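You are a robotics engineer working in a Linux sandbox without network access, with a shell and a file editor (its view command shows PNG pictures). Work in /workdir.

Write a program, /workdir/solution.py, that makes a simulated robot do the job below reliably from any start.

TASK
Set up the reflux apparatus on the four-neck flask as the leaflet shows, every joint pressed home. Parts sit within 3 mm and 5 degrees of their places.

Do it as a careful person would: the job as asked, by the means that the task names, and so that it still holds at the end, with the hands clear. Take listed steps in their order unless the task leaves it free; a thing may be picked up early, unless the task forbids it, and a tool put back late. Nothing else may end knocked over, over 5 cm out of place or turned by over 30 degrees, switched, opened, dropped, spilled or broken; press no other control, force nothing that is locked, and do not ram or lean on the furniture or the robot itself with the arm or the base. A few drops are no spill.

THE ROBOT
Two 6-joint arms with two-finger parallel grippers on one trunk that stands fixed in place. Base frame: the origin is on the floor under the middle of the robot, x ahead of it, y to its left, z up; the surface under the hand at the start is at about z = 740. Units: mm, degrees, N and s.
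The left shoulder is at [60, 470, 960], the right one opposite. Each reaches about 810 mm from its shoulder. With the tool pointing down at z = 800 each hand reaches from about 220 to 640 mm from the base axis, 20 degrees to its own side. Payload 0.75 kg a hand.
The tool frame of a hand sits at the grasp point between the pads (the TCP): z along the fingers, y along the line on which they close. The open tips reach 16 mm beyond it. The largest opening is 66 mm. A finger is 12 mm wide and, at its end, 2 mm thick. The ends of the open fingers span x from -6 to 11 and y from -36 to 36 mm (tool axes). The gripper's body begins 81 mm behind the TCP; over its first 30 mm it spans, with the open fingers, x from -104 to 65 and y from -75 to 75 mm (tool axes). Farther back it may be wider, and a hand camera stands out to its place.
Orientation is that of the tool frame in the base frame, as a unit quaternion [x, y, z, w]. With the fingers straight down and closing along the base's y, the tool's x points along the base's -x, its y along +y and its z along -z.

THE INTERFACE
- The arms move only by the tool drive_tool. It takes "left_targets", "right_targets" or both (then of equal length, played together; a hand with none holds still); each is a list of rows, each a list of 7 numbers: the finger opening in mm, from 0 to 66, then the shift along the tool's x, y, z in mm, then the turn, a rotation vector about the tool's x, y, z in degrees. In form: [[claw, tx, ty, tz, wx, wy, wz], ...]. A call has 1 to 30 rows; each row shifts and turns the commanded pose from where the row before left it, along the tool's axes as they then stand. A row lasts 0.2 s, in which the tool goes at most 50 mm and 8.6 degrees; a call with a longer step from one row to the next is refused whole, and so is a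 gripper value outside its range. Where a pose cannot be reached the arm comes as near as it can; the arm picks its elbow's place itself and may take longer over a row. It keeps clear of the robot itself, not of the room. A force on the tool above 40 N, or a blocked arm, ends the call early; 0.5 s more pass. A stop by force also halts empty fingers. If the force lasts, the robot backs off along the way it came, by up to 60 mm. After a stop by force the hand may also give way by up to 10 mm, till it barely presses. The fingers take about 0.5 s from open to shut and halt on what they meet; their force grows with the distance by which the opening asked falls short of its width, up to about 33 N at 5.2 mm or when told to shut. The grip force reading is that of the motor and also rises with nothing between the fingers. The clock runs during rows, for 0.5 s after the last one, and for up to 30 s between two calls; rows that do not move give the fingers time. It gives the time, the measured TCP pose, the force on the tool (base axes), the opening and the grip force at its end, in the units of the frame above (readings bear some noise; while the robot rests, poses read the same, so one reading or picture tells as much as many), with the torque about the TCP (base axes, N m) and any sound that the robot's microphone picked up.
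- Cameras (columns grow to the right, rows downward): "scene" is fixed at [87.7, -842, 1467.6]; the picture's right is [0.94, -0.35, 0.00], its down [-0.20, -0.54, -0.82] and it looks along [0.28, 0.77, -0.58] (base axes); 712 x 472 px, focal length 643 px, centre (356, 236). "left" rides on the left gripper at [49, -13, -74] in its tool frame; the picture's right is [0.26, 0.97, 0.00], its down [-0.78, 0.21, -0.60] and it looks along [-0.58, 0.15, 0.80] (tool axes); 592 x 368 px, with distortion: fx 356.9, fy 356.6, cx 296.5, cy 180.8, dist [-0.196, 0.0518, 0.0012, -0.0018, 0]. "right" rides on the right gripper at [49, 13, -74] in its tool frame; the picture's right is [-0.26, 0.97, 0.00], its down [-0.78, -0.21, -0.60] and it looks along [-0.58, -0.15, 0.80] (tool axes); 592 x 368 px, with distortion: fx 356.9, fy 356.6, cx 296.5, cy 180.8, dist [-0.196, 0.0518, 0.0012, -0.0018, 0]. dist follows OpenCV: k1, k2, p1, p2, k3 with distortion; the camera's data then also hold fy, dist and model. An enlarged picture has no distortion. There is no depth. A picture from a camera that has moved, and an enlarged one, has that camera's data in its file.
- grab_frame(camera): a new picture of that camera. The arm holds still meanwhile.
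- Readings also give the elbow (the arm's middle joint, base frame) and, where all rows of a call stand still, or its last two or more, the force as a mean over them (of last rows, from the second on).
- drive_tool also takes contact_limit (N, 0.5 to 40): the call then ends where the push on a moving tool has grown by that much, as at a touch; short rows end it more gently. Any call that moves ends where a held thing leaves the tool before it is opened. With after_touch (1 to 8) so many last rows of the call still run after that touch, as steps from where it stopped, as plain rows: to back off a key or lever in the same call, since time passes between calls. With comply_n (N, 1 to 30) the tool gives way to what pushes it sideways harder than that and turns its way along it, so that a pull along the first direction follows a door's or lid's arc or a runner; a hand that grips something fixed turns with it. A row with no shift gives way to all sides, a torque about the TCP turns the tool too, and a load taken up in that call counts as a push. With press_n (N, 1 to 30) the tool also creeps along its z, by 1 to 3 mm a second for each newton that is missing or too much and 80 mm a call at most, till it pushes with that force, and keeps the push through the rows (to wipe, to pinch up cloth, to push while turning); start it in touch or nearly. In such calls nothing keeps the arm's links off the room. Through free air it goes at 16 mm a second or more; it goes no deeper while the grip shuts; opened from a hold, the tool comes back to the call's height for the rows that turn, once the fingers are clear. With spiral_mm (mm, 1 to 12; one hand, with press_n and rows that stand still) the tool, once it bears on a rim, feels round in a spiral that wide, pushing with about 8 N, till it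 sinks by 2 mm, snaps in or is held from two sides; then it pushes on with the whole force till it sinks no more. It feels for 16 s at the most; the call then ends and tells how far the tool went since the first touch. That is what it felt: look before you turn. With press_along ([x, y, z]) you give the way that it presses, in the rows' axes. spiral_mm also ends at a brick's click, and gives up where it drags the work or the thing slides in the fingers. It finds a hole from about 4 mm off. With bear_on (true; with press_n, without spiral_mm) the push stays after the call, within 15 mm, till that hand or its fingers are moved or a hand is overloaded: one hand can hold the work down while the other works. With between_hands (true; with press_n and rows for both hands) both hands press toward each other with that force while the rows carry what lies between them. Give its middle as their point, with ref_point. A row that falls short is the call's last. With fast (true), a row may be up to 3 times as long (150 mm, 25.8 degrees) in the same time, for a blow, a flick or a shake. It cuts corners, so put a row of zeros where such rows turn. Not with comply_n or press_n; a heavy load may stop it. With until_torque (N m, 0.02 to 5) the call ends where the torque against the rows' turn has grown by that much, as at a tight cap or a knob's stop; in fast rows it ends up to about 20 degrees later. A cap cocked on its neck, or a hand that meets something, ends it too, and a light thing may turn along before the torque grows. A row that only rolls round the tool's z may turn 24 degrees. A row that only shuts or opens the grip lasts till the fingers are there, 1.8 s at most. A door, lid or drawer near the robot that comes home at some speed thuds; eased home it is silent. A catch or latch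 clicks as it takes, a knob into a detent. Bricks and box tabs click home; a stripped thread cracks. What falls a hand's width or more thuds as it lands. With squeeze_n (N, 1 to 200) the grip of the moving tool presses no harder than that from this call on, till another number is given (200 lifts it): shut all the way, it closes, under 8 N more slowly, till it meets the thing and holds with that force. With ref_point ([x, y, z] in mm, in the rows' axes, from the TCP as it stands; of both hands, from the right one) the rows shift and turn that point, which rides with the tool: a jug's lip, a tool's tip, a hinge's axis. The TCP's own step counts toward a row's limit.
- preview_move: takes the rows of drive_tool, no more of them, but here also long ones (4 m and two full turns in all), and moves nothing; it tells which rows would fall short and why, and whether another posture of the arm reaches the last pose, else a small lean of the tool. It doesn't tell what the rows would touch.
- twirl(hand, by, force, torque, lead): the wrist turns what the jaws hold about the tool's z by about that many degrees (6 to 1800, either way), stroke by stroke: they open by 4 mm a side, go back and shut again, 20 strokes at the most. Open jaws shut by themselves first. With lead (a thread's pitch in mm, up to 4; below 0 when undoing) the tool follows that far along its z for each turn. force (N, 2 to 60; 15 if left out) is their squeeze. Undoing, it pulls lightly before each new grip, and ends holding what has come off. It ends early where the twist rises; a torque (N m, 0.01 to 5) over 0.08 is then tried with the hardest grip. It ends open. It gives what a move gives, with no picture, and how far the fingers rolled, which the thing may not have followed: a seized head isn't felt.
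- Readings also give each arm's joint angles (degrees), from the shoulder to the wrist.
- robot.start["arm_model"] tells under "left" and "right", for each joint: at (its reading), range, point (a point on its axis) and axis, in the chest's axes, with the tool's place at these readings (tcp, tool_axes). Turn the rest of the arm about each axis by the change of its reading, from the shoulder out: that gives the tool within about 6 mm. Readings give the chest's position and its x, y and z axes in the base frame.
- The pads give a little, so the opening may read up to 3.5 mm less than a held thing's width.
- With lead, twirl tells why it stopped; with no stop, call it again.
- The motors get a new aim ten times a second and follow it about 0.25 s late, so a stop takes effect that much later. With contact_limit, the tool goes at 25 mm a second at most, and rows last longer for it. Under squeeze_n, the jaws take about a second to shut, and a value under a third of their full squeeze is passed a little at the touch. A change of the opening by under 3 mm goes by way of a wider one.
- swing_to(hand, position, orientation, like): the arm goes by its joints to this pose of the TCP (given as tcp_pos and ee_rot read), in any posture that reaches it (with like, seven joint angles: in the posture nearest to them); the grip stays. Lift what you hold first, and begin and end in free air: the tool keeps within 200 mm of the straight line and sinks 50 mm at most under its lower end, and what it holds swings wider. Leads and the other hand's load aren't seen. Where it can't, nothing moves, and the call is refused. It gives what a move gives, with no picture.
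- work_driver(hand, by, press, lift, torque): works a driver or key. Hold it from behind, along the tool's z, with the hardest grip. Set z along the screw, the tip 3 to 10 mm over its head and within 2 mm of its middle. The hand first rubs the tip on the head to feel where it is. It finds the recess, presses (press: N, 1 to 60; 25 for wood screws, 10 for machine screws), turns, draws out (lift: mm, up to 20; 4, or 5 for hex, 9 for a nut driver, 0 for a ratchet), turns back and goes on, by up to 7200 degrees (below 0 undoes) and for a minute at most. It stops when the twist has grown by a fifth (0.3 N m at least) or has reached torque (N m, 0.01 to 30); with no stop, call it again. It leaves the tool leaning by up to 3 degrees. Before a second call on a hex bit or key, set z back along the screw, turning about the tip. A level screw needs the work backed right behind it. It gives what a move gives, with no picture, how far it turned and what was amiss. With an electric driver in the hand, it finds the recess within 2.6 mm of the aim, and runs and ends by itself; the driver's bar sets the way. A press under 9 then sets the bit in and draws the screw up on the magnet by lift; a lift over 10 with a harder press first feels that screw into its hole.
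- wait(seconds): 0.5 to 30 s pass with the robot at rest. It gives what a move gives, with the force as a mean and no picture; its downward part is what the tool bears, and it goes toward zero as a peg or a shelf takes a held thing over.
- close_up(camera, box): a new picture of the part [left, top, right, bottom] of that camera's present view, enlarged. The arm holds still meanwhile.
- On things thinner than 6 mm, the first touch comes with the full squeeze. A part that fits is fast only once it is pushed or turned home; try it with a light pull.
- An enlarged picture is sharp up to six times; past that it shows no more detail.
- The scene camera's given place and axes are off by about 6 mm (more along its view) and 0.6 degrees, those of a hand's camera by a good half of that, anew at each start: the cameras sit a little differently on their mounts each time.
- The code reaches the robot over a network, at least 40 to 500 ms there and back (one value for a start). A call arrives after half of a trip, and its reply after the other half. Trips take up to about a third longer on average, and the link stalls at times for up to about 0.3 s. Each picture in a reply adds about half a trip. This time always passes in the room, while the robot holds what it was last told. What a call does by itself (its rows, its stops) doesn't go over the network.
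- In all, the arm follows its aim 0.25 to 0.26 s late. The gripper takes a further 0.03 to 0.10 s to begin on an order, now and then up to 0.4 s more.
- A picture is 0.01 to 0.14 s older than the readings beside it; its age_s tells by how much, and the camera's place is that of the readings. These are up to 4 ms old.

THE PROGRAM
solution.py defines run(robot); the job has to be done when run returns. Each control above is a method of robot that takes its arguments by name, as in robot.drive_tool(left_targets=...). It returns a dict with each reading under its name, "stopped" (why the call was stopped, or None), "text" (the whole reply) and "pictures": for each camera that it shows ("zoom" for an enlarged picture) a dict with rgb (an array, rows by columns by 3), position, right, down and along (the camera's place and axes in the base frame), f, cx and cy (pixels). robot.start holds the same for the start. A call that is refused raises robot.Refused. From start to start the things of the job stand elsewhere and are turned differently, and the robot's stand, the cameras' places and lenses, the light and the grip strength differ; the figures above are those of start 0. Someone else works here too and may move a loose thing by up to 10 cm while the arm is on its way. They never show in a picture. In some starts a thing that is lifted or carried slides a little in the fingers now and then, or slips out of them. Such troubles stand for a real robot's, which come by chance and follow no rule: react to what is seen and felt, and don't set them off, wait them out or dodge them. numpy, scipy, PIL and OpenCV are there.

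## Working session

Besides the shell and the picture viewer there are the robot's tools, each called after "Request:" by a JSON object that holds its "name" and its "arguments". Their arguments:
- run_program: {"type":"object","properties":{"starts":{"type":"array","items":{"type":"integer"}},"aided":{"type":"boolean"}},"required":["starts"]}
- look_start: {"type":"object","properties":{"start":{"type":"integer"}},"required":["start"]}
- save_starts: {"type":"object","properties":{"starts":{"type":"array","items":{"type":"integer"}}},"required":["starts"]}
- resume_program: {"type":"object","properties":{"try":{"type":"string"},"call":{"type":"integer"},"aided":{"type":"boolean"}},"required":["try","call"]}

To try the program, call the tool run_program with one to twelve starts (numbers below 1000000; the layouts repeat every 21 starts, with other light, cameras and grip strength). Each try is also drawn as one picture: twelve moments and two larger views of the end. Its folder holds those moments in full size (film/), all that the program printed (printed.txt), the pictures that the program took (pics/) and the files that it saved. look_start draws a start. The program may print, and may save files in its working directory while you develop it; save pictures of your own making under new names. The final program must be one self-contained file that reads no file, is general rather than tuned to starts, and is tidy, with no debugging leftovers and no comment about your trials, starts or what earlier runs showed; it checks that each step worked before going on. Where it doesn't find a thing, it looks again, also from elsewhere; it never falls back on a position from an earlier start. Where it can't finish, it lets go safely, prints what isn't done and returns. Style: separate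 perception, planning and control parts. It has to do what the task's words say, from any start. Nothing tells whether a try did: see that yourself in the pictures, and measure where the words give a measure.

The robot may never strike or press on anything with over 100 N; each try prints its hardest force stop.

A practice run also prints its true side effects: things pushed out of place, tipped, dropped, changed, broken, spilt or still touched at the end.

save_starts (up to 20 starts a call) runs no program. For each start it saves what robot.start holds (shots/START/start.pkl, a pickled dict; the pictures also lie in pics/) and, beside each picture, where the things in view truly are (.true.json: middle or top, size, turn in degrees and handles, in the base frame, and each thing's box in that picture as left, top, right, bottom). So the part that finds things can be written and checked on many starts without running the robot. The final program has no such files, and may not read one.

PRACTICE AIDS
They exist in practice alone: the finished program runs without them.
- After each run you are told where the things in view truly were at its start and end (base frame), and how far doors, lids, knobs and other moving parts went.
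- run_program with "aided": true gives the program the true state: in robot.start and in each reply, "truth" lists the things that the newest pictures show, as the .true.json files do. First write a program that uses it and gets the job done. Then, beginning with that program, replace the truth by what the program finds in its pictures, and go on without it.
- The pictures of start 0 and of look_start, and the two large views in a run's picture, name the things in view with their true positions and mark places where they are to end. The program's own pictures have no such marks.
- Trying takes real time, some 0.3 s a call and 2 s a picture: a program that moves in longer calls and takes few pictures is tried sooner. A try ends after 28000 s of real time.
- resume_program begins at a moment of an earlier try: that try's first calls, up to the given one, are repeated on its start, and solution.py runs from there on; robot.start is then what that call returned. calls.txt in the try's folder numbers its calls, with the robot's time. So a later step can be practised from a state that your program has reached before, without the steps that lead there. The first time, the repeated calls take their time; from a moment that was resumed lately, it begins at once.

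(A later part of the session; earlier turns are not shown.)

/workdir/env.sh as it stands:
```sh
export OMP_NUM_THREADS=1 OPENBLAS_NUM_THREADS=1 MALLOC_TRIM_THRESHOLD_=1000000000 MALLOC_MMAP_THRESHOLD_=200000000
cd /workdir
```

View /workdir/tmp/v.png

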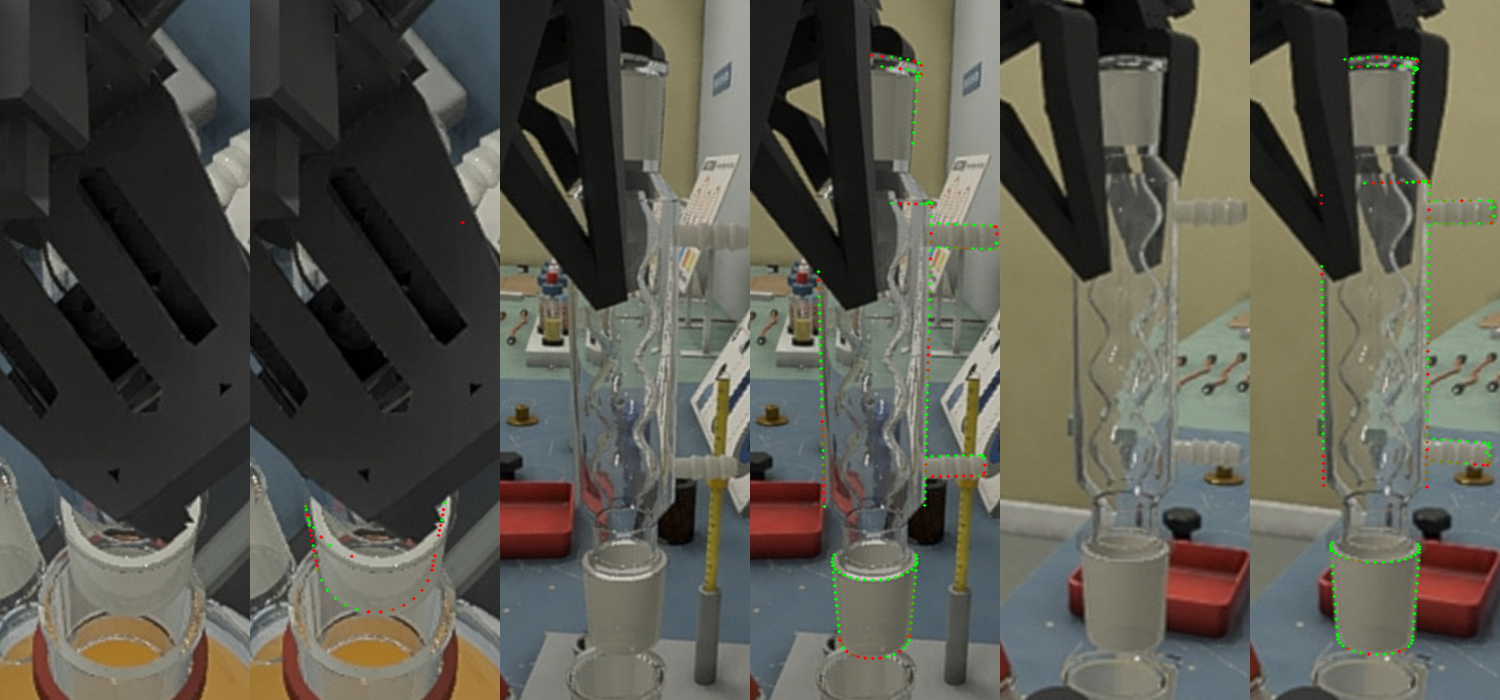

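```bash
cd /workdir; . ./env.sh; cat tmp/b.log | tail -20; ps aux | grep -E "train|python" | head; ls nets; wc -l src/*.py; cat dev/train.py; cat dev/net.py
```

```text
1830 68
/workdir/dev/train.py:35: RuntimeWarning: overflow encountered in exp
  m=cv2.dilate(z,np.ones((3,3),'u1')); i,j,l=np.nonzero((z==m)&(z>thr)); p=np.pad(1/(1+np.exp(-z)),((2,2),(2,2),(0,0))); o=np.arange(-2,3); w=p[i[:,None,None]+2+o[:,None],j[:,None,None]+2+o,l[:,None,None]]**2
1001 115 0.801 recall 0.433 median 2.08 p90 4.41 false/pic 8.06
2001 244 0.685 recall 0.698 median 2.03 p90 4.31 false/pic 15.60
3001 379 0.615 recall 0.762 median 1.83 p90 4.21 false/pic 15.16
agent     5316  0.0  0.0   4320  2672 ?        S    23:04   0:00 grep -E train|python
a.pkl
a16.pkl
b.pkl
t0.004.pkl
t0.012.pkl
    14 src/00_head.py
   166 src/10_geometry.py
   189 src/15_shapes.py
    86 src/20_kinematics.py
    53 src/22_body.py
   133 src/30_pictures.py
   115 src/32_marks.py
   240 src/35_world.py
    97 src/37_search.py
    95 src/38_watch.py
   110 src/40_space.py
   146 src/45_grasps.py
   309 src/47_planner.py
   146 src/60_arm.py
   421 src/70_job.py
  2140 src/95_network.py
  4460 total
import sys; sys.path.insert(0,'/workdir/dev')
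import numpy as np,cv2,pickle,glob,time,json,os,net
from labels import LABELS
cv2.setNumThreads(1); NL=len(LABELS); S=192; G=S//4
FLIP=np.array([LABELS.index(l.replace('left','@').replace('right','left').replace('@','right')) if l.startswith('leaflet') else i for i,l in enumerate(LABELS)])
SIGMA=np.array([2. if l in('clutter','tray') else 1.4 if l.startswith('leaflet') or l in('stand liquid','thermometer stem') else 1. for l in LABELS])
PICK=np.array([.15 if l in('clutter','tray') else .25 if l.startswith('leaflet') else .3 if l.startswith(('rack','holder')) or 'corner' in l else .5 if l.startswith('stand') and l[6:] not in('side','mouth') else .75 if l.startswith(('funnel','condenser')) else 1 for l in LABELS])
def sample(d,rng):
    im=cv2.imdecode(d['jpg'],1); M=d['marks']; w=M[:,4]*PICK[M[:,0].astype(int)]*(M[:,3]>.33)*np.minimum(M[:,3],1.1)**2; H,W=im.shape[:2]
    if w.sum()>0 and rng.random()<.88:
        m=M[rng.choice(len(M),p=w/w.sum())]; z=min(np.clip(np.exp(rng.normal(0,.25)),.55,1.7)/m[3],np.exp(abs(rng.normal(0,.15)))); c=m[1:3]+rng.uniform(-70,70,2)/z
    else: z=np.exp(-abs(rng.normal(0,.5))); c=rng.uniform([40,40],[W-40,H-40])
    a=rng.uniform(-np.pi,np.pi) if rng.random()<.5 else rng.normal(0,.15); f=rng.random()<.5; R=np.array([[np.cos(a),-np.sin(a)],[np.sin(a),np.cos(a)]])@(np.diag([-1 if f else 1,1])+rng.normal(0,.03,(2,2)))*z
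    if z<.75: im=cv2.GaussianBlur(im,(0,0),.42*np.sqrt(1/z**2-1))
    t=S/2-R@c; im=cv2.warpAffine(im,np.c_[R,t+R@[.5,.5]-.5],(S,S),flags=cv2.INTER_CUBIC,borderValue=(100,100,100))[...,::-1].astype('f4')
    U=M[:,1:3]@R.T+t; vis=M[:,4]>0
    if rng.random()<.25:
        for _ in range(rng.integers(1,3)):
            p=rng.uniform(20,S-20,2); a=rng.uniform(0,7); e=np.array([np.cos(a),np.sin(a)]); n=e[::-1]*[1,-1]; b=rng.uniform(3,14); mask=np.zeros((S,S),'u1'); sp=rng.uniform(20,80)
            cv2.fillPoly(mask,[np.array([p+b*n,p-b*n,p+300*e-sp*n,p+300*e+sp*n]).astype(int)],255,cv2.LINE_AA); al=cv2.GaussianBlur(mask,(0,0),.6).astype('f4')[...,None]/255
            im=im*(1-al)+al*np.float32(rng.uniform(20,75)); u=np.clip(U,0,S-1).astype(int); vis&=mask[u[:,1],u[:,0]]==0
    s=rng.uniform(.75,1.25); C=(s*np.eye(3)+(1-s)/3+rng.normal(0,.025,(3,3)))*np.exp(rng.normal(0,.05,(3,1))+rng.normal(0,.2)); im=cv2.transform(im,C.astype('f4'))+np.float32(rng.normal(0,7))
    if rng.random()<.3: im=cv2.GaussianBlur(im,(0,0),rng.uniform(.4,1.))
    elif rng.random()<.3: im=cv2.addWeighted(im,1.6,cv2.GaussianBlur(im,(0,0),1.2),-.6,0)
    o=rng.integers(0,64,2); im+=NOISE[o[0]:o[0]+S,o[1]:o[1]+S]*np.float32(rng.uniform(0,2.2)**2)
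    Y=np.zeros((G,G,NL),'f4'); Wt=np.ones((G,G,NL),'f4'); x=np.arange(G,dtype='f4')+.5
    for m,u,v in sorted(zip(M,U/4,vis),key=lambda t:t[2]):
        if (u<-4).any() or (u>G+4).any(): continue
        l=FLIP[int(m[0])] if f else int(m[0]); g=np.outer(np.exp(-.5*((x-u[1])/SIGMA[l])**2),np.exp(-.5*((x-u[0])/SIGMA[l])**2))
        if v and .42<m[3]*z<2.1 and (u>0).all() and (u<G).all(): Y[...,l]=np.maximum(Y[...,l],g); Wt[...,l][g>.02]=1
        else: Wt[...,l][g>.003]=0
    return net.prep(np.clip(im,0,255)),Y,Wt
NOISE=np.random.default_rng(0).normal(size=(S+64,S+64,3)).astype('f4')
def peaks(z,thr=-1.5):
    m=cv2.dilate(z,np.ones((3,3),'u1')); i,j,l=np.nonzero((z==m)&(z>thr)); p=np.pad(1/(1+np.exp(-z)),((2,2),(2,2),(0,0))); o=np.arange(-2,3); w=p[i[:,None,None]+2+o[:,None],j[:,None,None]+2+o,l[:,None,None]]**2
    return np.c_[l,(j+.5+(w.sum(1)*o).sum(1)/w.sum((1,2)))*4,(i+.5+(w.sum(2)*o).sum(1)/w.sum((1,2)))*4,p[i+2,j+2,l]]
def run(P,rgb):
    H,W=rgb.shape[:2]; return net.forward(P,net.prep(np.pad(rgb,((0,-H%32),(0,-W%32),(0,0)),constant_values=100))[None])[0][0]
def evaluate(P,V,detail=False):
    E=[];fp=[]
    for d in V:
        M=d['marks'].copy(); lv=min(1,1.05/np.median(M[:,3])) if len(M) else 1; M[:,1:4]*=lv; K=peaks(run(P,cv2.resize(cv2.imdecode(d['jpg'],1),None,fx=lv,fy=lv,interpolation=cv2.INTER_AREA)[...,::-1]))
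        for m in M[(M[:,4]>0)&(M[:,3]>.6)&(M[:,3]<1.5)]:
            k=K[K[:,0]==m[0]]; E.append((m[0],np.linalg.norm(k[:,1:3]-m[1:3],axis=1).min() if len(k) else 99))
        for k in K[K[:,3]>.3]:
            m=M[M[:,0]==k[0]]
            if not len(m) or np.linalg.norm(m[:,1:3]-k[1:3],axis=1).min()>8: fp.append(int(k[0]))
    E=np.array(E); part=np.array([not l.startswith(('leaf','clut','tray')) for l in LABELS])[E[:,0].astype(int)]; e=E[part,1]
    if detail:
        for i,l in enumerate(LABELS): x=E[E[:,0]==i,1]; print('%s %d %.2f %.1f fp%d'%(l,len(x),(x<6).mean(),np.median(x[x<6]),fp.count(i)),end=' | ')
    return 'recall %.3f median %.2f p90 %.2f false/pic %.2f'%((e<6).mean(),np.median(e[e<6]),np.percentile(e[e<6],90),len(fp)/len(V))
def load(pats): return [d for p in pats for f in sorted(glob.glob(p)) for d in pickle.load(open(f+'/marks.pkl','rb'))]
if __name__=='__main__':
    cfg=json.loads(sys.argv[1]); rng=np.random.default_rng(int(time.time())); D=load(cfg['train']); V=load(cfg['val'])[::cfg.get('skip',3)]
    w=np.array([d.get('w',1)*(.3+np.sqrt((d['marks'][:,4]*PICK[d['marks'][:,0].astype(int)]*(d['marks'][:,3]>.45)).sum())) for d in D]); w=np.cumsum(w/w.sum())
    import mmap
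    def shared(v): a=np.frombuffer(mmap.mmap(-1,v.nbytes),v.dtype).reshape(v.shape); a[...]=v; return a
    P=pickle.load(open(cfg['init'],'rb')) if 'init' in cfg else net.init(NL,rng); P={k:shared(v) for k,v in P.items()}; count=shared(np.zeros(1,int)); N=cfg['steps']; L=[]; t0=time.time(); print(len(D),len(V),flush=True)
    child=cfg.get('workers',2)>1 and os.fork()==0; rng=np.random.default_rng(os.getpid()); O=net.Opt(P); A={k:v.copy() for k,v in P.items()}; nxt=cfg.get('every',1000)
    while True:
        count+=1; it=int(count[0])
        if it<=N:
            X,Y,Wt=map(np.array,zip(*[sample(D[min(np.searchsorted(w,rng.random()),len(D)-1)],rng) for _ in range(8)]))
            z,back=net.forward({k:v.copy() for k,v in P.items()},X); low=np.minimum(z+14,0); np.clip(z,-30,16,out=z); np.exp(z,out=z); p=z/(1+z); p-=Y; g=Y*2; g+=1; Wt*=g; np.multiply(p,Wt,out=g); low*=np.float32(1e-6); g+=low
            if O.t%10==0: L.append(float((g*p).sum()/(Y*Y*Wt).sum()))
            O.step(P,back(g),cfg['lr']*min(it/200,1,.02+(N-it)/(N*cfg.get('decay',.7))),cfg.get('wd',.02))
        if not child:
            if O.t%3==0:
                for k in P: A[k]+=np.float32(max(.02,3/O.t))*(P[k]-A[k])
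            if it>=nxt or it>N: print(it,round(time.time()-t0),'%.3f'%np.mean(L or [0]),evaluate(A,V),flush=True); L=[]; pickle.dump(A,open(cfg['out']+'~','wb')); os.rename(cfg['out']+'~',cfg['out']); nxt+=cfg.get('every',1000)
        if it>N: break
import numpy as np
from scipy.linalg.blas import sgemm
CH=[32,48,64,64]; NB=[1,2,2,2]; OFFS=[(i,j) for i in range(3) for j in range(3)]
def init(nl,rng):
    P={}
    def add(n,k,a,b,g=1.): P[n]=(rng.normal(size=(k*a,b))*g*np.sqrt(2/(k*a))).astype('f4'); P[n+'b']=np.zeros(b,'f4')
    add('stem',9,48,CH[0],.7)
    for l,c in enumerate(CH):
        if l: add(f'down{l}',1,4*CH[l-1],c)
        for b in range(NB[l]): add(f'enc{l}{b}',9,c,c,.4)
    for l in(2,1,0): add(f'up{l}',1,CH[l+1],4*CH[l],.4); add(f'dec{l}',9,CH[l],CH[l],.4)
    add('hid',1,CH[0],96); add('out',1,96,nl,.05); P['outb']-=7; return P
def s2d(x,k): B,H,W,C=x.shape; return x.reshape(B,H//k,k,W//k,k*C).transpose(0,1,3,2,4).reshape(B,H//k,W//k,k*k*C)
def d2s(x,k): B,H,W,C=x.shape; return x.reshape(B,H,W,k,C//k).transpose(0,1,3,2,4).reshape(B,H*k,W*k,C//k//k)
def padded(x,relu):
    B,H,W,C=x.shape; n=B*(H+1)*(W+1); buf=np.zeros((n+2*(W+2),C),'f4'); v=buf[W+2:W+2+n].reshape(B,H+1,W+1,C)[:,:H,:W]
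    if relu: np.maximum(x,0,out=v)
    else: v[:]=x
    return buf,v
def shifted_gemm(buf,Ws,shape):
    B,H,W=shape; n=B*(H+1)*(W+1); Y=np.empty((n,Ws.shape[2]),'f4'); offs=[i*(W+1)+j for i,j in OFFS]; WT=[w.T for w in Ws]
    for a in range(0,n,512):
        y=Y[a:a+512].T; m=y.shape[1]
        for k,o in enumerate(offs): sgemm(1.,WT[k],buf[a+o:a+o+m].T,float(k>0),y,0,0,1)
    return Y.reshape(B,H+1,W+1,-1)[:,:H,:W]
def forward(P,img):
    """returns logits and a function that takes their gradient"""
    G={}
    def c3(n,x,res=True):
        buf,v=padded(x,res); Ws=P[n].reshape(9,x.shape[3],-1); y=shifted_gemm(buf,Ws,x.shape[:3])+P[n+'b']
        if res: y+=x
        def back(g):
            B,H,W,_=g.shape; gb,_=padded(g,False); N=B*(H+1)*(W+1); D=np.zeros_like(Ws); DT=[d.T for d in D]; offs=[i*(W+1)+j for i,j in OFFS]
            for a in range(0,N,512):
                y=gb[W+2+a:W+2+min(a+512,N)].T; m=y.shape[1]
                for k,o in enumerate(offs): sgemm(1.,y,buf[a+o:a+o+m].T,1.,DT[k],0,1,1)
            G[n]=D.reshape(P[n].shape); G[n+'b']=np.ones(len(gb),'f4')@gb
            if res: r=shifted_gemm(gb,np.ascontiguousarray(Ws[::-1].transpose(0,2,1)),x.shape[:3])*(x>0); r+=g; return r
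        return y,back
    def c1(n,x):
        a=np.maximum(x,0).reshape(-1,x.shape[3]); y=a@P[n]; y+=P[n+'b']
        def back(g):
            g=g.reshape(len(a),-1); G[n]=a.T@g; G[n+'b']=np.ones(len(g),'f4')@g; r=g@P[n].T; r*=a>0; return r.reshape(x.shape)
        return y.reshape(*x.shape[:3],-1),back
    K={}; x,K['stem']=c3('stem',s2d(img,4),False); E=[]
    for l in range(4):
        if l: x,K[f'down{l}']=c1(f'down{l}',s2d(x,2))
        for b in range(NB[l]): x,K[f'enc{l}{b}']=c3(f'enc{l}{b}',x)
        E.append(x)
    for l in(2,1,0):
        u,K[f'up{l}']=c1(f'up{l}',x); x,K[f'dec{l}']=c3(f'dec{l}',E[l]+d2s(u,2))
    x,K['hid']=c1('hid',x); x,K['out']=c1('out',x)
    def backward(g):
        g=K['hid'](K['out'](g)); S=[]
        for l in(0,1,2): g=K[f'dec{l}'](g); S.append(g); g=K[f'up{l}'](s2d(g,2))
        for l in(3,2,1,0):
            if l<3: g=g+S[l]
            for b in range(NB[l])[::-1]: g=K[f'enc{l}{b}'](g)
            if l: g=d2s(K[f'down{l}'](g),2)
        K['stem'](g); return G
    return x,backward
def prep(rgb): return (np.sqrt(rgb.astype('f4'))-10)*np.float32(.35)
def orth(G):
    X=G.T if G.shape[0]>G.shape[1] else G; X=X/(np.linalg.norm(X)+1e-12)
    for _ in range(5): A=X@X.T; X=3.4445*X+(-4.775*A+2.0315*A@A)@X
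    return X.T if G.shape[0]>G.shape[1] else X
class Opt:
    def __init__(s,P): s.m={k:np.zeros_like(v) for k,v in P.items()}; s.v={k:np.zeros_like(v) for k,v in P.items()}; s.t=0; s.n=None
    def step(s,P,G,lr,wd=.02):
        s.t+=1; n=np.sqrt(sum(float((g*g).sum()) for g in G.values())); s.n=n if s.n is None else .98*s.n+.02*min(n,2*s.n); c=np.float32(min(1,1.5*s.n/n))
        for k,g in G.items():
            g=g*c
            if g.ndim==2 and k!='out': s.m[k]=.95*s.m[k]+g; P[k]*=np.float32(1-lr*wd); P[k]-=np.float32(lr*max(1,g.shape[1]/g.shape[0])**.5)*orth(g+.95*s.m[k])
            else: s.m[k]=.9*s.m[k]+.1*g; s.v[k]=.995*s.v[k]+.005*g*g; P[k]-=np.float32(lr*.25)*s.m[k]/np.float32(1-.9**s.t)/(np.sqrt(s.v[k]/np.float32(1-.995**s.t))+np.float32(1e-8))
if __name__=='__main__':
    import time; rng=np.random.default_rng(0); P=init(48,rng); P['out']*=20; print(sum(v.size for v in P.values()))
    x=rng.normal(size=(2,64,96,3)).astype('f4'); y,b=forward(P,x); g=rng.normal(size=y.shape).astype('f4'); G=b(g)
    for k in('stem','enc10','down2','up1','dec0','enc31b','hid'):
        d=G[k]/np.linalg.norm(G[k])*.003; f=lambda s:(forward({**P,k:P[k]+s*d},x)[0].astype(float)*g).sum(); print(k,(f(1)-f(-1))/2,(G[k]*d).sum())
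    x=rng.normal(size=(8,192,192,3)).astype('f4'); O=Opt(P); t=time.process_time()
    for _ in range(5): y,b=forward(P,x); G=b(y)
    print((time.process_time()-t)/5); t=time.process_time(); O.step(P,G,.01); print(time.process_time()-t)
```

```bash
cd /workdir; cat src/00_head.py src/10_geometry.py src/15_shapes.py
```

```text
"""Sets up the reflux apparatus on the four-neck flask as the leaflet shows."""
import base64
import copy
import io
import itertools
import lzma
import re
from dataclasses import astuple, dataclass, replace
from functools import cache, cached_property

import cv2
import numpy as np
from scipy.linalg import block_diag
from scipy.spatial.transform import Rotation
# --------------------------------------------------------------------------
# Geometry
# --------------------------------------------------------------------------
X_AXIS, Y_AXIS, UP = np.eye(3)
TABLE = 740.0
HANDS = ('left', 'right')


def other(hand):
    return HANDS[hand == HANDS[0]]


def norm(v):
    return np.sqrt(np.einsum('...i,...i', v, v))


def unit(v):
    v = np.asarray(v, float)
    return v / np.maximum(norm(v), 1e-12)[..., None]


def rotation(vector):
    """Rotation matrices from rotation vectors in degrees."""
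    vector = np.array(vector, float)
    return Rotation.from_rotvec(vector.reshape(-1, 3), degrees=True).as_matrix().reshape(vector.shape + (3,))


def turn_of(matrix):
    """Rotation vectors in degrees from rotation matrices."""
    matrix = np.array(matrix)
    return Rotation.from_matrix(matrix.reshape(-1, 3, 3)).as_rotvec(degrees=True).reshape(matrix.shape[:-1])


def about(axis, degrees):
    """Rotations about coordinate axis 0, 1 or 2."""
    angle = np.radians(degrees)
    matrix = np.zeros(np.shape(angle) + (3, 3))
    i, j = (axis + 1) % 3, (axis + 2) % 3
    matrix[..., axis, axis] = 1
    matrix[..., i, i] = matrix[..., j, j] = np.cos(angle)
    matrix[..., j, i] = np.sin(angle)
    matrix[..., i, j] = -np.sin(angle)
    return matrix


def pose(matrix=np.eye(3), place=(0, 0, 0)):
    matrix, place = np.asarray(matrix, float), np.asarray(place, float)
    result = np.zeros(np.broadcast_shapes(matrix.shape[:-2], place.shape[:-1]) + (4, 4))
    result[..., :3, :3], result[..., :3, 3], result[..., 3, 3] = matrix, place, 1
    return result


def inverse(frame):
    back = np.swapaxes(frame[..., :3, :3], -1, -2)
    return pose(back, -(back @ frame[..., :3, 3:])[..., 0])


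def carry(frame, points):
    """Points given in one or many frames, in the axes that the frames are given in."""
    points = np.asarray(points, float)
    if points.ndim == 1:
        return frame[..., :3, :3] @ points + frame[..., :3, 3]
    return points @ np.swapaxes(frame[..., :3, :3], -1, -2) + frame[..., None, :3, 3]


def shifted(frame, shift):
    return pose(frame[..., :3, :3], frame[..., :3, 3] + shift)


def nudged(frame, step):
    """The frame shifted by step[:3] and turned about its origin by step[3:], in base axes."""
    return pose(rotation(step[3:]) @ frame[:3, :3], frame[:3, 3] + step[:3])


def displaced(frame, step):
    """The frame shifted by step[:3] and turned by step[3:], in its own axes."""
    step = np.asarray(step, float)
    return frame @ pose(rotation(step[..., 3:]), step[..., :3])


def gap(start, end):
    """The step that nudges the frame start onto the frame end."""
    turn = end[..., :3, :3] @ np.swapaxes(start[..., :3, :3], -1, -2)
    return np.concatenate([end[..., :3, 3] - start[..., :3, 3], turn_of(turn)], -1)


def upright(x, y, z, yaw):
    return pose(about(2, yaw), np.stack(np.broadcast_arrays(x, y, z), -1))


def heading(vector):
    return np.degrees(np.arctan2(vector[..., 1], vector[..., 0]))


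def angle_between(a, b):
    return np.degrees(np.arccos(np.clip((unit(a) * unit(b)).sum(-1), -1, 1)))


def wrapped(degrees):
    return degrees - 360 * np.round(degrees / 360)


def frame_along(origin, axis, side=(0.31, 0.52, 0.13)):
    """A frame with its z along axis and its y as near to side as can be."""
    z = unit(axis)
    x = unit(np.cross(side, z))
    return pose(np.stack([x, np.cross(z, x), z], -1), origin)


def lifted(frame, distance):
    """The frame shifted along its own z."""
    return shifted(frame, frame[..., :3, 2] * np.asarray(distance, float)[..., None])


def combinations(*choices):
    """Every combination of the choices, as one array for each."""
    return [grid.ravel() for grid in np.meshgrid(*choices, indexing='ij')]


class Solids:
    """Boxes, cones and balls. A size is: half x, y and z, taper, padding; y < 0 makes it round."""

    def __init__(self, frames=(), sizes=()):
        self.frames = np.reshape(frames, (-1, 4, 4))
        self.sizes = np.reshape(sizes, (-1, 5))

    @classmethod
    def balls(cls, centres, radii):
        return cls(pose(place=centres), np.c_[np.zeros((len(radii), 4)), radii])

    def __add__(self, other):
        return Solids(np.r_[self.frames, other.frames], np.r_[self.sizes, other.sizes])

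    def at(self, frame):
        return Solids(frame @ self.frames, self.sizes)

    def _within(self, points, radii, far):
        """Those solids that may come within far of the balls."""
        low, high = points.min(0) - radii.max() - far, points.max(0) + radii.max() + far
        extents = np.abs(self.sizes[:, :3])
        extents[:, 1] = np.where(self.sizes[:, 1] < 0, extents[:, 0], extents[:, 1])
        extents = (np.abs(self.frames[:, :3, :3]) * (extents + np.abs(self.sizes[:, 3:4]) * extents[:, 2:])[:, None]).sum(2)
        extents += self.sizes[:, 4:]
        near = ((self.frames[:, :3, 3] + extents > low) & (self.frames[:, :3, 3] - extents < high)).all(1)
        return Solids(self.frames[near], self.sizes[near])

    def distance(self, points, radii=0.0, far=50.0):
        """From balls to the nearest solid: negative inside, and far at the most."""
        flat = np.reshape(points, (-1, 3)).astype('f4')
        radii = np.broadcast_to(radii, np.shape(points)[:-1]).ravel().astype('f4')
        result = np.full(len(flat), far, 'f4')
        near = self._within(flat, radii, far) if len(flat) else self
        turns, centres = near.frames[:, :3, :3].astype('f4'), near.frames[:, :3, 3].astype('f4')
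        sizes = near.sizes.astype('f4')
        bounds = norm(np.maximum(sizes[:, :3], 0)) + sizes[:, 4] + np.float32(far + 2)
        for first in range(0, len(flat), 4000):
            some, pads = flat[first:first + 4000], radii[first:first + 4000]
            apart = (some ** 2).sum(1)[:, None] + (centres ** 2).sum(1) - 2 * some @ centres.T
            i, j = np.nonzero(apart < (bounds + pads[:, None]) ** 2)
            x, y, z = np.einsum('nk,nkl->ln', some[i] - centres[j], turns[j])
            wide, deep, high, taper, pad = sizes[j].T
            over = np.where(deep < 0, np.hypot(x, y) - taper * z, np.abs(x)) - wide
            over = np.array([over, np.where(deep < 0, -far, np.abs(y) - deep), np.abs(z) - high])
            outside = np.sqrt((np.maximum(over, 0) ** 2).sum(0))
            np.minimum.at(result, first + i, outside + np.minimum(over.max(0), 0) - pad - pads[i])
        return result.reshape(np.shape(points)[:-1])
# --------------------------------------------------------------------------
# The things of the job: their sizes, and what the leaflet asks
# --------------------------------------------------------------------------
class Shape:
    """A rigid thing's solids, its visible edges and the marks by which it is recognised."""

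    SPACING = 2.5

    def __init__(self, name):
        self.name = name
        self.solids = Solids()
        self.creases = np.zeros((0, 6))     # point, direction
        self.flanks = np.zeros((0, 9))      # point on the axis, axis, radius, taper, side
        self.balls = np.zeros((0, 4))       # centre, radius
        self.marks, self.sockets, self.grips = [], {}, []
        self.length, self.depth, self.middle, self.foot = 0.0, 0.0, 0.0, ''

    def _steps(self, length):
        count = int(np.clip(length / self.SPACING, 3, 40))
        return (np.arange(count) + 0.5) / count

    def ring(self, z, radius, frame=pose()):
        turns = about(2, 360 * self._steps(6 * radius))
        points = carry(frame, radius * turns[..., 0] + z * UP)
        self.creases = np.r_[self.creases, np.c_[points, turns[..., 1] @ frame[:3, :3].T]]
        return self

    def line(self, start, end):
        points = start + (end - start) * (0.05 + 0.9 * self._steps(norm(end - start))[:, None])
        self.creases = np.r_[self.creases, np.c_[points, np.broadcast_to(unit(end - start), points.shape)]]
        return self

    def tube(self, low, high, radius, top_radius=None, rims='', flanks=True, frame=pose()):
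        """A cylinder or cone along the frame's z; rims names its sharp ends, 'l'ow or 'h'igh."""
        top_radius = top_radius or radius
        taper, mean = (top_radius - radius) / (high - low), (radius + top_radius) / 2
        self.solids += Solids(lifted(frame, (low + high) / 2), (mean, -1, (high - low) / 2, taper, 0))
        inset = min(0.5 * mean, (high - low) / 2)
        for z in np.linspace(low + inset, high - inset, int((high - low) / max(mean, 6)) + 1):
            self.balls = np.r_[self.balls, [[*carry(frame, z * UP), radius + taper * (z - low)]]]
        for rise, side in itertools.product((high - low) * self._steps(high - low), (1, -1) * flanks):
            flank = [*carry(frame, (low + rise) * UP), *frame[:3, 2], radius + taper * rise, taper, side]
            self.flanks = np.r_[self.flanks, [flank]]
        for end in rims:
            self.ring(*((low, radius) if end == 'l' else (high, top_radius)), frame)
        return self

    def block(self, low, high, edges='all', frame=pose()):
        """A box; edges is 'all', 'top' or 'none'."""
        low, high = np.array(low, float), np.array(high, float)
        self.solids += Solids(frame @ pose(place=(low + high) / 2), (*(high - low) / 2, 0, 0))
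        corners = np.array(list(itertools.product(*zip(low, high))))
        self.balls = np.r_[self.balls, np.c_[carry(frame, corners), np.ones(8)]]
        for a, b in itertools.combinations(corners, 2):
            if (a != b).sum() == 1 and (edges == 'all' or edges == 'top' and a[2] == b[2] == high[2]):
                self.line(carry(frame, a), carry(frame, b))
        return self

    def mark(self, label, *points):
        """Marks at the given points, or at the given heights on the axis."""
        for point in points:
            self.marks.append((f'{self.name} {label}', np.array(point if np.ndim(point) else point * UP, float)))
        return self

    @cached_property
    def mark_points(self):
        return np.array([point for _, point in self.marks])

    @cached_property
    def mark_labels(self):
        return np.array([LABELS.index(label) for label, _ in self.marks])

    def socket(self, name, mouth, large=False):
        """A ground socket whose mouth is the frame's origin, opening along its z."""
        self.sockets[name] = mouth
        length, low, high, rim = (18, 16.3, 17.8, 18.2) if large else (22, 10.9, 11.9, 13)
        self.tube(-length, -2.5, low, high, frame=mouth)
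        return self.tube(-2.5, 0, rim, rims='lh', flanks=False, frame=mouth)

    def outline(self, eye):
        """Points on the edges that an eye at this place would see, and the edges' directions."""
        centre, axis = self.flanks[:, :3], self.flanks[:, 3:6]
        radius, taper, side = self.flanks[:, 6:].T[..., None]
        height = ((eye - centre) * axis).sum(1, keepdims=True)
        across = eye - centre - height * axis
        cosine = (radius + taper * height) / np.maximum(norm(across), 1e-6)[:, None]
        seen = np.abs(cosine[:, 0]) < 0.9
        out = unit(across) * cosine + side * np.cross(axis, unit(across)) * np.sqrt(np.abs(1 - cosine ** 2))
        return (np.r_[self.creases[:, :3], (centre + radius * out)[seen]],
                np.r_[self.creases[:, 3:], unit(axis + taper * out)[seen]])


def part(name, length, depth, middle, grips, foot='small cone'):
    """A part: the origin is its tip and z its axis. A grip is a stretch: low, high, radius."""
    shape = Shape(name)
    shape.length, shape.depth, shape.middle, shape.grips, shape.foot = length, depth, middle, grips, foot
    return shape.mark('tip', 0).mark('top', length)


def build_parts():
    sideways = pose(about(0, -90))
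    cone = (0, 26, 8.7)
    septum = part('septum', 42, 26, 25, [(28, 42, 12.6), cone]).mark('neck', 27)
    septum.tube(0, 28, 7.8, 9.7, 'l').tube(28, 41, 12.6, rims='lh')

    stopper = part('stopper', 44, 26, 26, [(29, 44, 12.6), cone]).mark('neck', 27)
    stopper.tube(0, 26.5, 7.8, 9.6, 'lh').tube(26.5, 28.7, 11.1, rims='l', flanks=False)
    stopper.tube(28.7, 43.5, 12.9, rims='lh')

    adapter = part('adapter', 58, 26, 32, [(41, 58, 12), cone]).mark('neck', 27)
    adapter.tube(0, 26.5, 7.8, 9.6, 'l').tube(26.5, 40.8, 11.1, rims='l').tube(40.8, 58, 12, rims='lh')
    adapter.ring(58, 5.7).sockets['top'] = pose(place=58 * UP)

    drier = part('drying tube', 86, 26, 50, [(44, 77, 13.5), cone]).mark('neck', 27).mark('beads', 60)
    drier.tube(0, 26.5, 7.8, 9.6, 'lh').tube(26.5, 44.4, 9, flanks=False).tube(44.4, 76.9, 13.5)
    drier.tube(76.9, 85, 11.9, 9.9, 'h', flanks=False)

    funnel = part('funnel', 181, 26, 95, [(84, 145, 16), (159, 178, 11.4), cone]).mark('neck', 27)
    funnel.mark('cock', 48.2).mark('handle', (0, 20, 48.2)).mark('foot', 82).mark('shoulder', 145)
    funnel.tube(0, 26.5, 7.8, 9.6, 'lh').tube(26.5, 58, 5, flanks=False).tube(58, 82, 5, 16).tube(82, 145, 16)
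    funnel.tube(145, 159, 16, 10, flanks=False).socket('top', pose(place=181 * UP))
    funnel.tube(-13.9, 13.9, 6.3, rims='lh', frame=shifted(sideways, 48.2 * UP))
    funnel.block((-11.5, 17, 45.7), (11.5, 22.5, 50.7))

    condenser = part('condenser', 189, 32, 95, [(54, 152, 17), (167, 186, 11.4), (0, 32, 13.6)], 'large cone')
    condenser.mark('neck', 33).mark('foot', 66.8).mark('shoulder', 142.6)
    condenser.mark('barb', (0, 33, 66.8), (0, 33, 142.6))
    condenser.tube(0, 32.2, 12.5, 14.7, 'lh').tube(32.2, 52, 14, flanks=False).tube(52, 152, 16.9, rims='h')
    condenser.tube(152, 167, 16, 10, flanks=False).socket('top', pose(place=189 * UP))
    for height in (66.8, 142.6):
        condenser.tube(18, 36.8, 3.5, rims='h', frame=shifted(sideways, height * UP))

    thermometer = part('thermometer', 207, 138, 110, [(153, 206, 3.5), (60, 137, 3.5)], 'bulb')
    thermometer.mark('stem', 80).mark('collar', 145).tube(0, 8, 3.5, flanks=False).tube(8, 138, 3.5)
    thermometer.tube(138, 152, 6.3, rims='lh').tube(152, 206.4, 3.5, rims='h')
    return {shape.name: shape for shape in (adapter, septum, condenser, funnel, drier, stopper, thermometer)}


def build_stand():
    """The flask on its stand: the origin lies on the table under the flask, x points to the rod."""
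    stand, rod = Shape('stand'), pose(place=(85.1, 0, 0))
    stand.block((-61.4, -69.6, 0), (108.7, 69.6, 12), 'top').tube(12, 55.5, 53, rims='h')
    stand.solids += Solids.balls([(0, 0, 65), (85.1, -22, 129)], [41.6, 11])
    stand.tube(12, 235.4, 5.9, rims='h', frame=rod).block((-12.2, -12.2, 117.1), (12.2, 12.2, 140.5), frame=rod)
    stand.tube(20, 73, 4.5, frame=pose(about(1, 90), 128.8 * UP)).tube(124.2, 133.5, 19.4, rims='lh')
    stand.tube(100, 141, 16, flanks=False).socket('centre', pose(place=159 * UP), large=True)
    for name, bearing in (('left', 90), ('front', 180), ('right', 270)):
        mouth = pose(about(2, bearing)) @ pose(about(1, 28), (49.1, 0, 145)) @ pose(about(2, -bearing))
        stand.socket(name, mouth).tube(-50, -22, 10, flanks=False, frame=mouth).mark('side', mouth[:3, 3])
    stand.mark('mouth', 159).mark('clamp', 129).mark('liquid', 65).mark('rod', (85.1, 0, 235.4))
    return stand.mark('boss', (85.1, 0, 129)).mark('corner', *itertools.product((-61.4, 108.7), (-69.6, 69.6), [12]))


def build_furniture():
    def cup(shape, label, y, top, radius, rim):
        place = pose(place=(0, y, 0))
        shape.tube(16, top - 2, radius, frame=place).tube(top - 2, top, rim, rims='h', flanks=False, frame=place)
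        shape.ring(top, radius - 1.8, place).mark(label, (0, y, top)).sockets[y] = lifted(place, top)

    holder, rack = Shape('holder'), Shape('rack')
    for shape in (holder, rack):
        shape.block((-45, -115, 0), (45, 115, 16), 'top')
    for y in (-84, -28, 28, 84):
        cup(rack, 'outer cup' if abs(y) > 50 else 'inner cup', y, 39, 11.2, 13.1)
    cup(holder, 'small cup', -75, 39, 11.2, 13.1)
    cup(holder, 'large cup', 75, 44.7, 16.2, 18.1)
    holder.tube(16, 85, 7.3, rims='h').mark('tube', 85).sockets['tube'] = pose(place=85 * UP)

    leaflet = Shape('leaflet').block((0, -210, 0), (8, 210, 299), 'none', pose(about(1, 27.5), (-96, 0, 0)))
    leaflet.block((-80, -210, 0), (97, 210, 6), 'none').block((42, -210, 0), (97, 210, 265), 'none')
    for label, y in (('left', 210), ('right', -210)):
        leaflet.mark(label + ' foot', (-96, y, 0)).mark(label + ' head', (42, y, 265))
    return {shape.name: shape for shape in (build_stand(), holder, rack, leaflet)}


PARTS, FURNITURE = build_parts(), build_furniture()
SHAPES = {**PARTS, **FURNITURE}
LABELS = sorted({label for shape in SHAPES.values() for label, _ in shape.marks}) + ['clutter', 'tray']
# Where the floors of the cups lie that take each kind of foot.
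CUPS = {'small cone': [('holder', (0, -75, 16)), *(('rack', (0, y, 16)) for y in (-84, -28, 28, 84))],
        'large cone': [('holder', (0, 75, 16))], 'bulb': [('holder', (0, 0, 16))]}

# The leaflet's steps: each part with the thing and the socket that take it.
STEPS = [{'adapter': ('stand', 'right'), 'septum': ('stand', 'front')},
         {'condenser': ('stand', 'centre'), 'funnel': ('stand', 'left')},
         {'drying tube': ('condenser', 'top'), 'stopper': ('funnel', 'top'), 'thermometer': ('adapter', 'top')}]
SEATS = {name: seat for step in STEPS for name, seat in step.items()}
# Turns in the socket that point the hose barbs to the rod and the stopcock to the front.
FACINGS = {'condenser': -90.0, 'funnel': 90.0}
```

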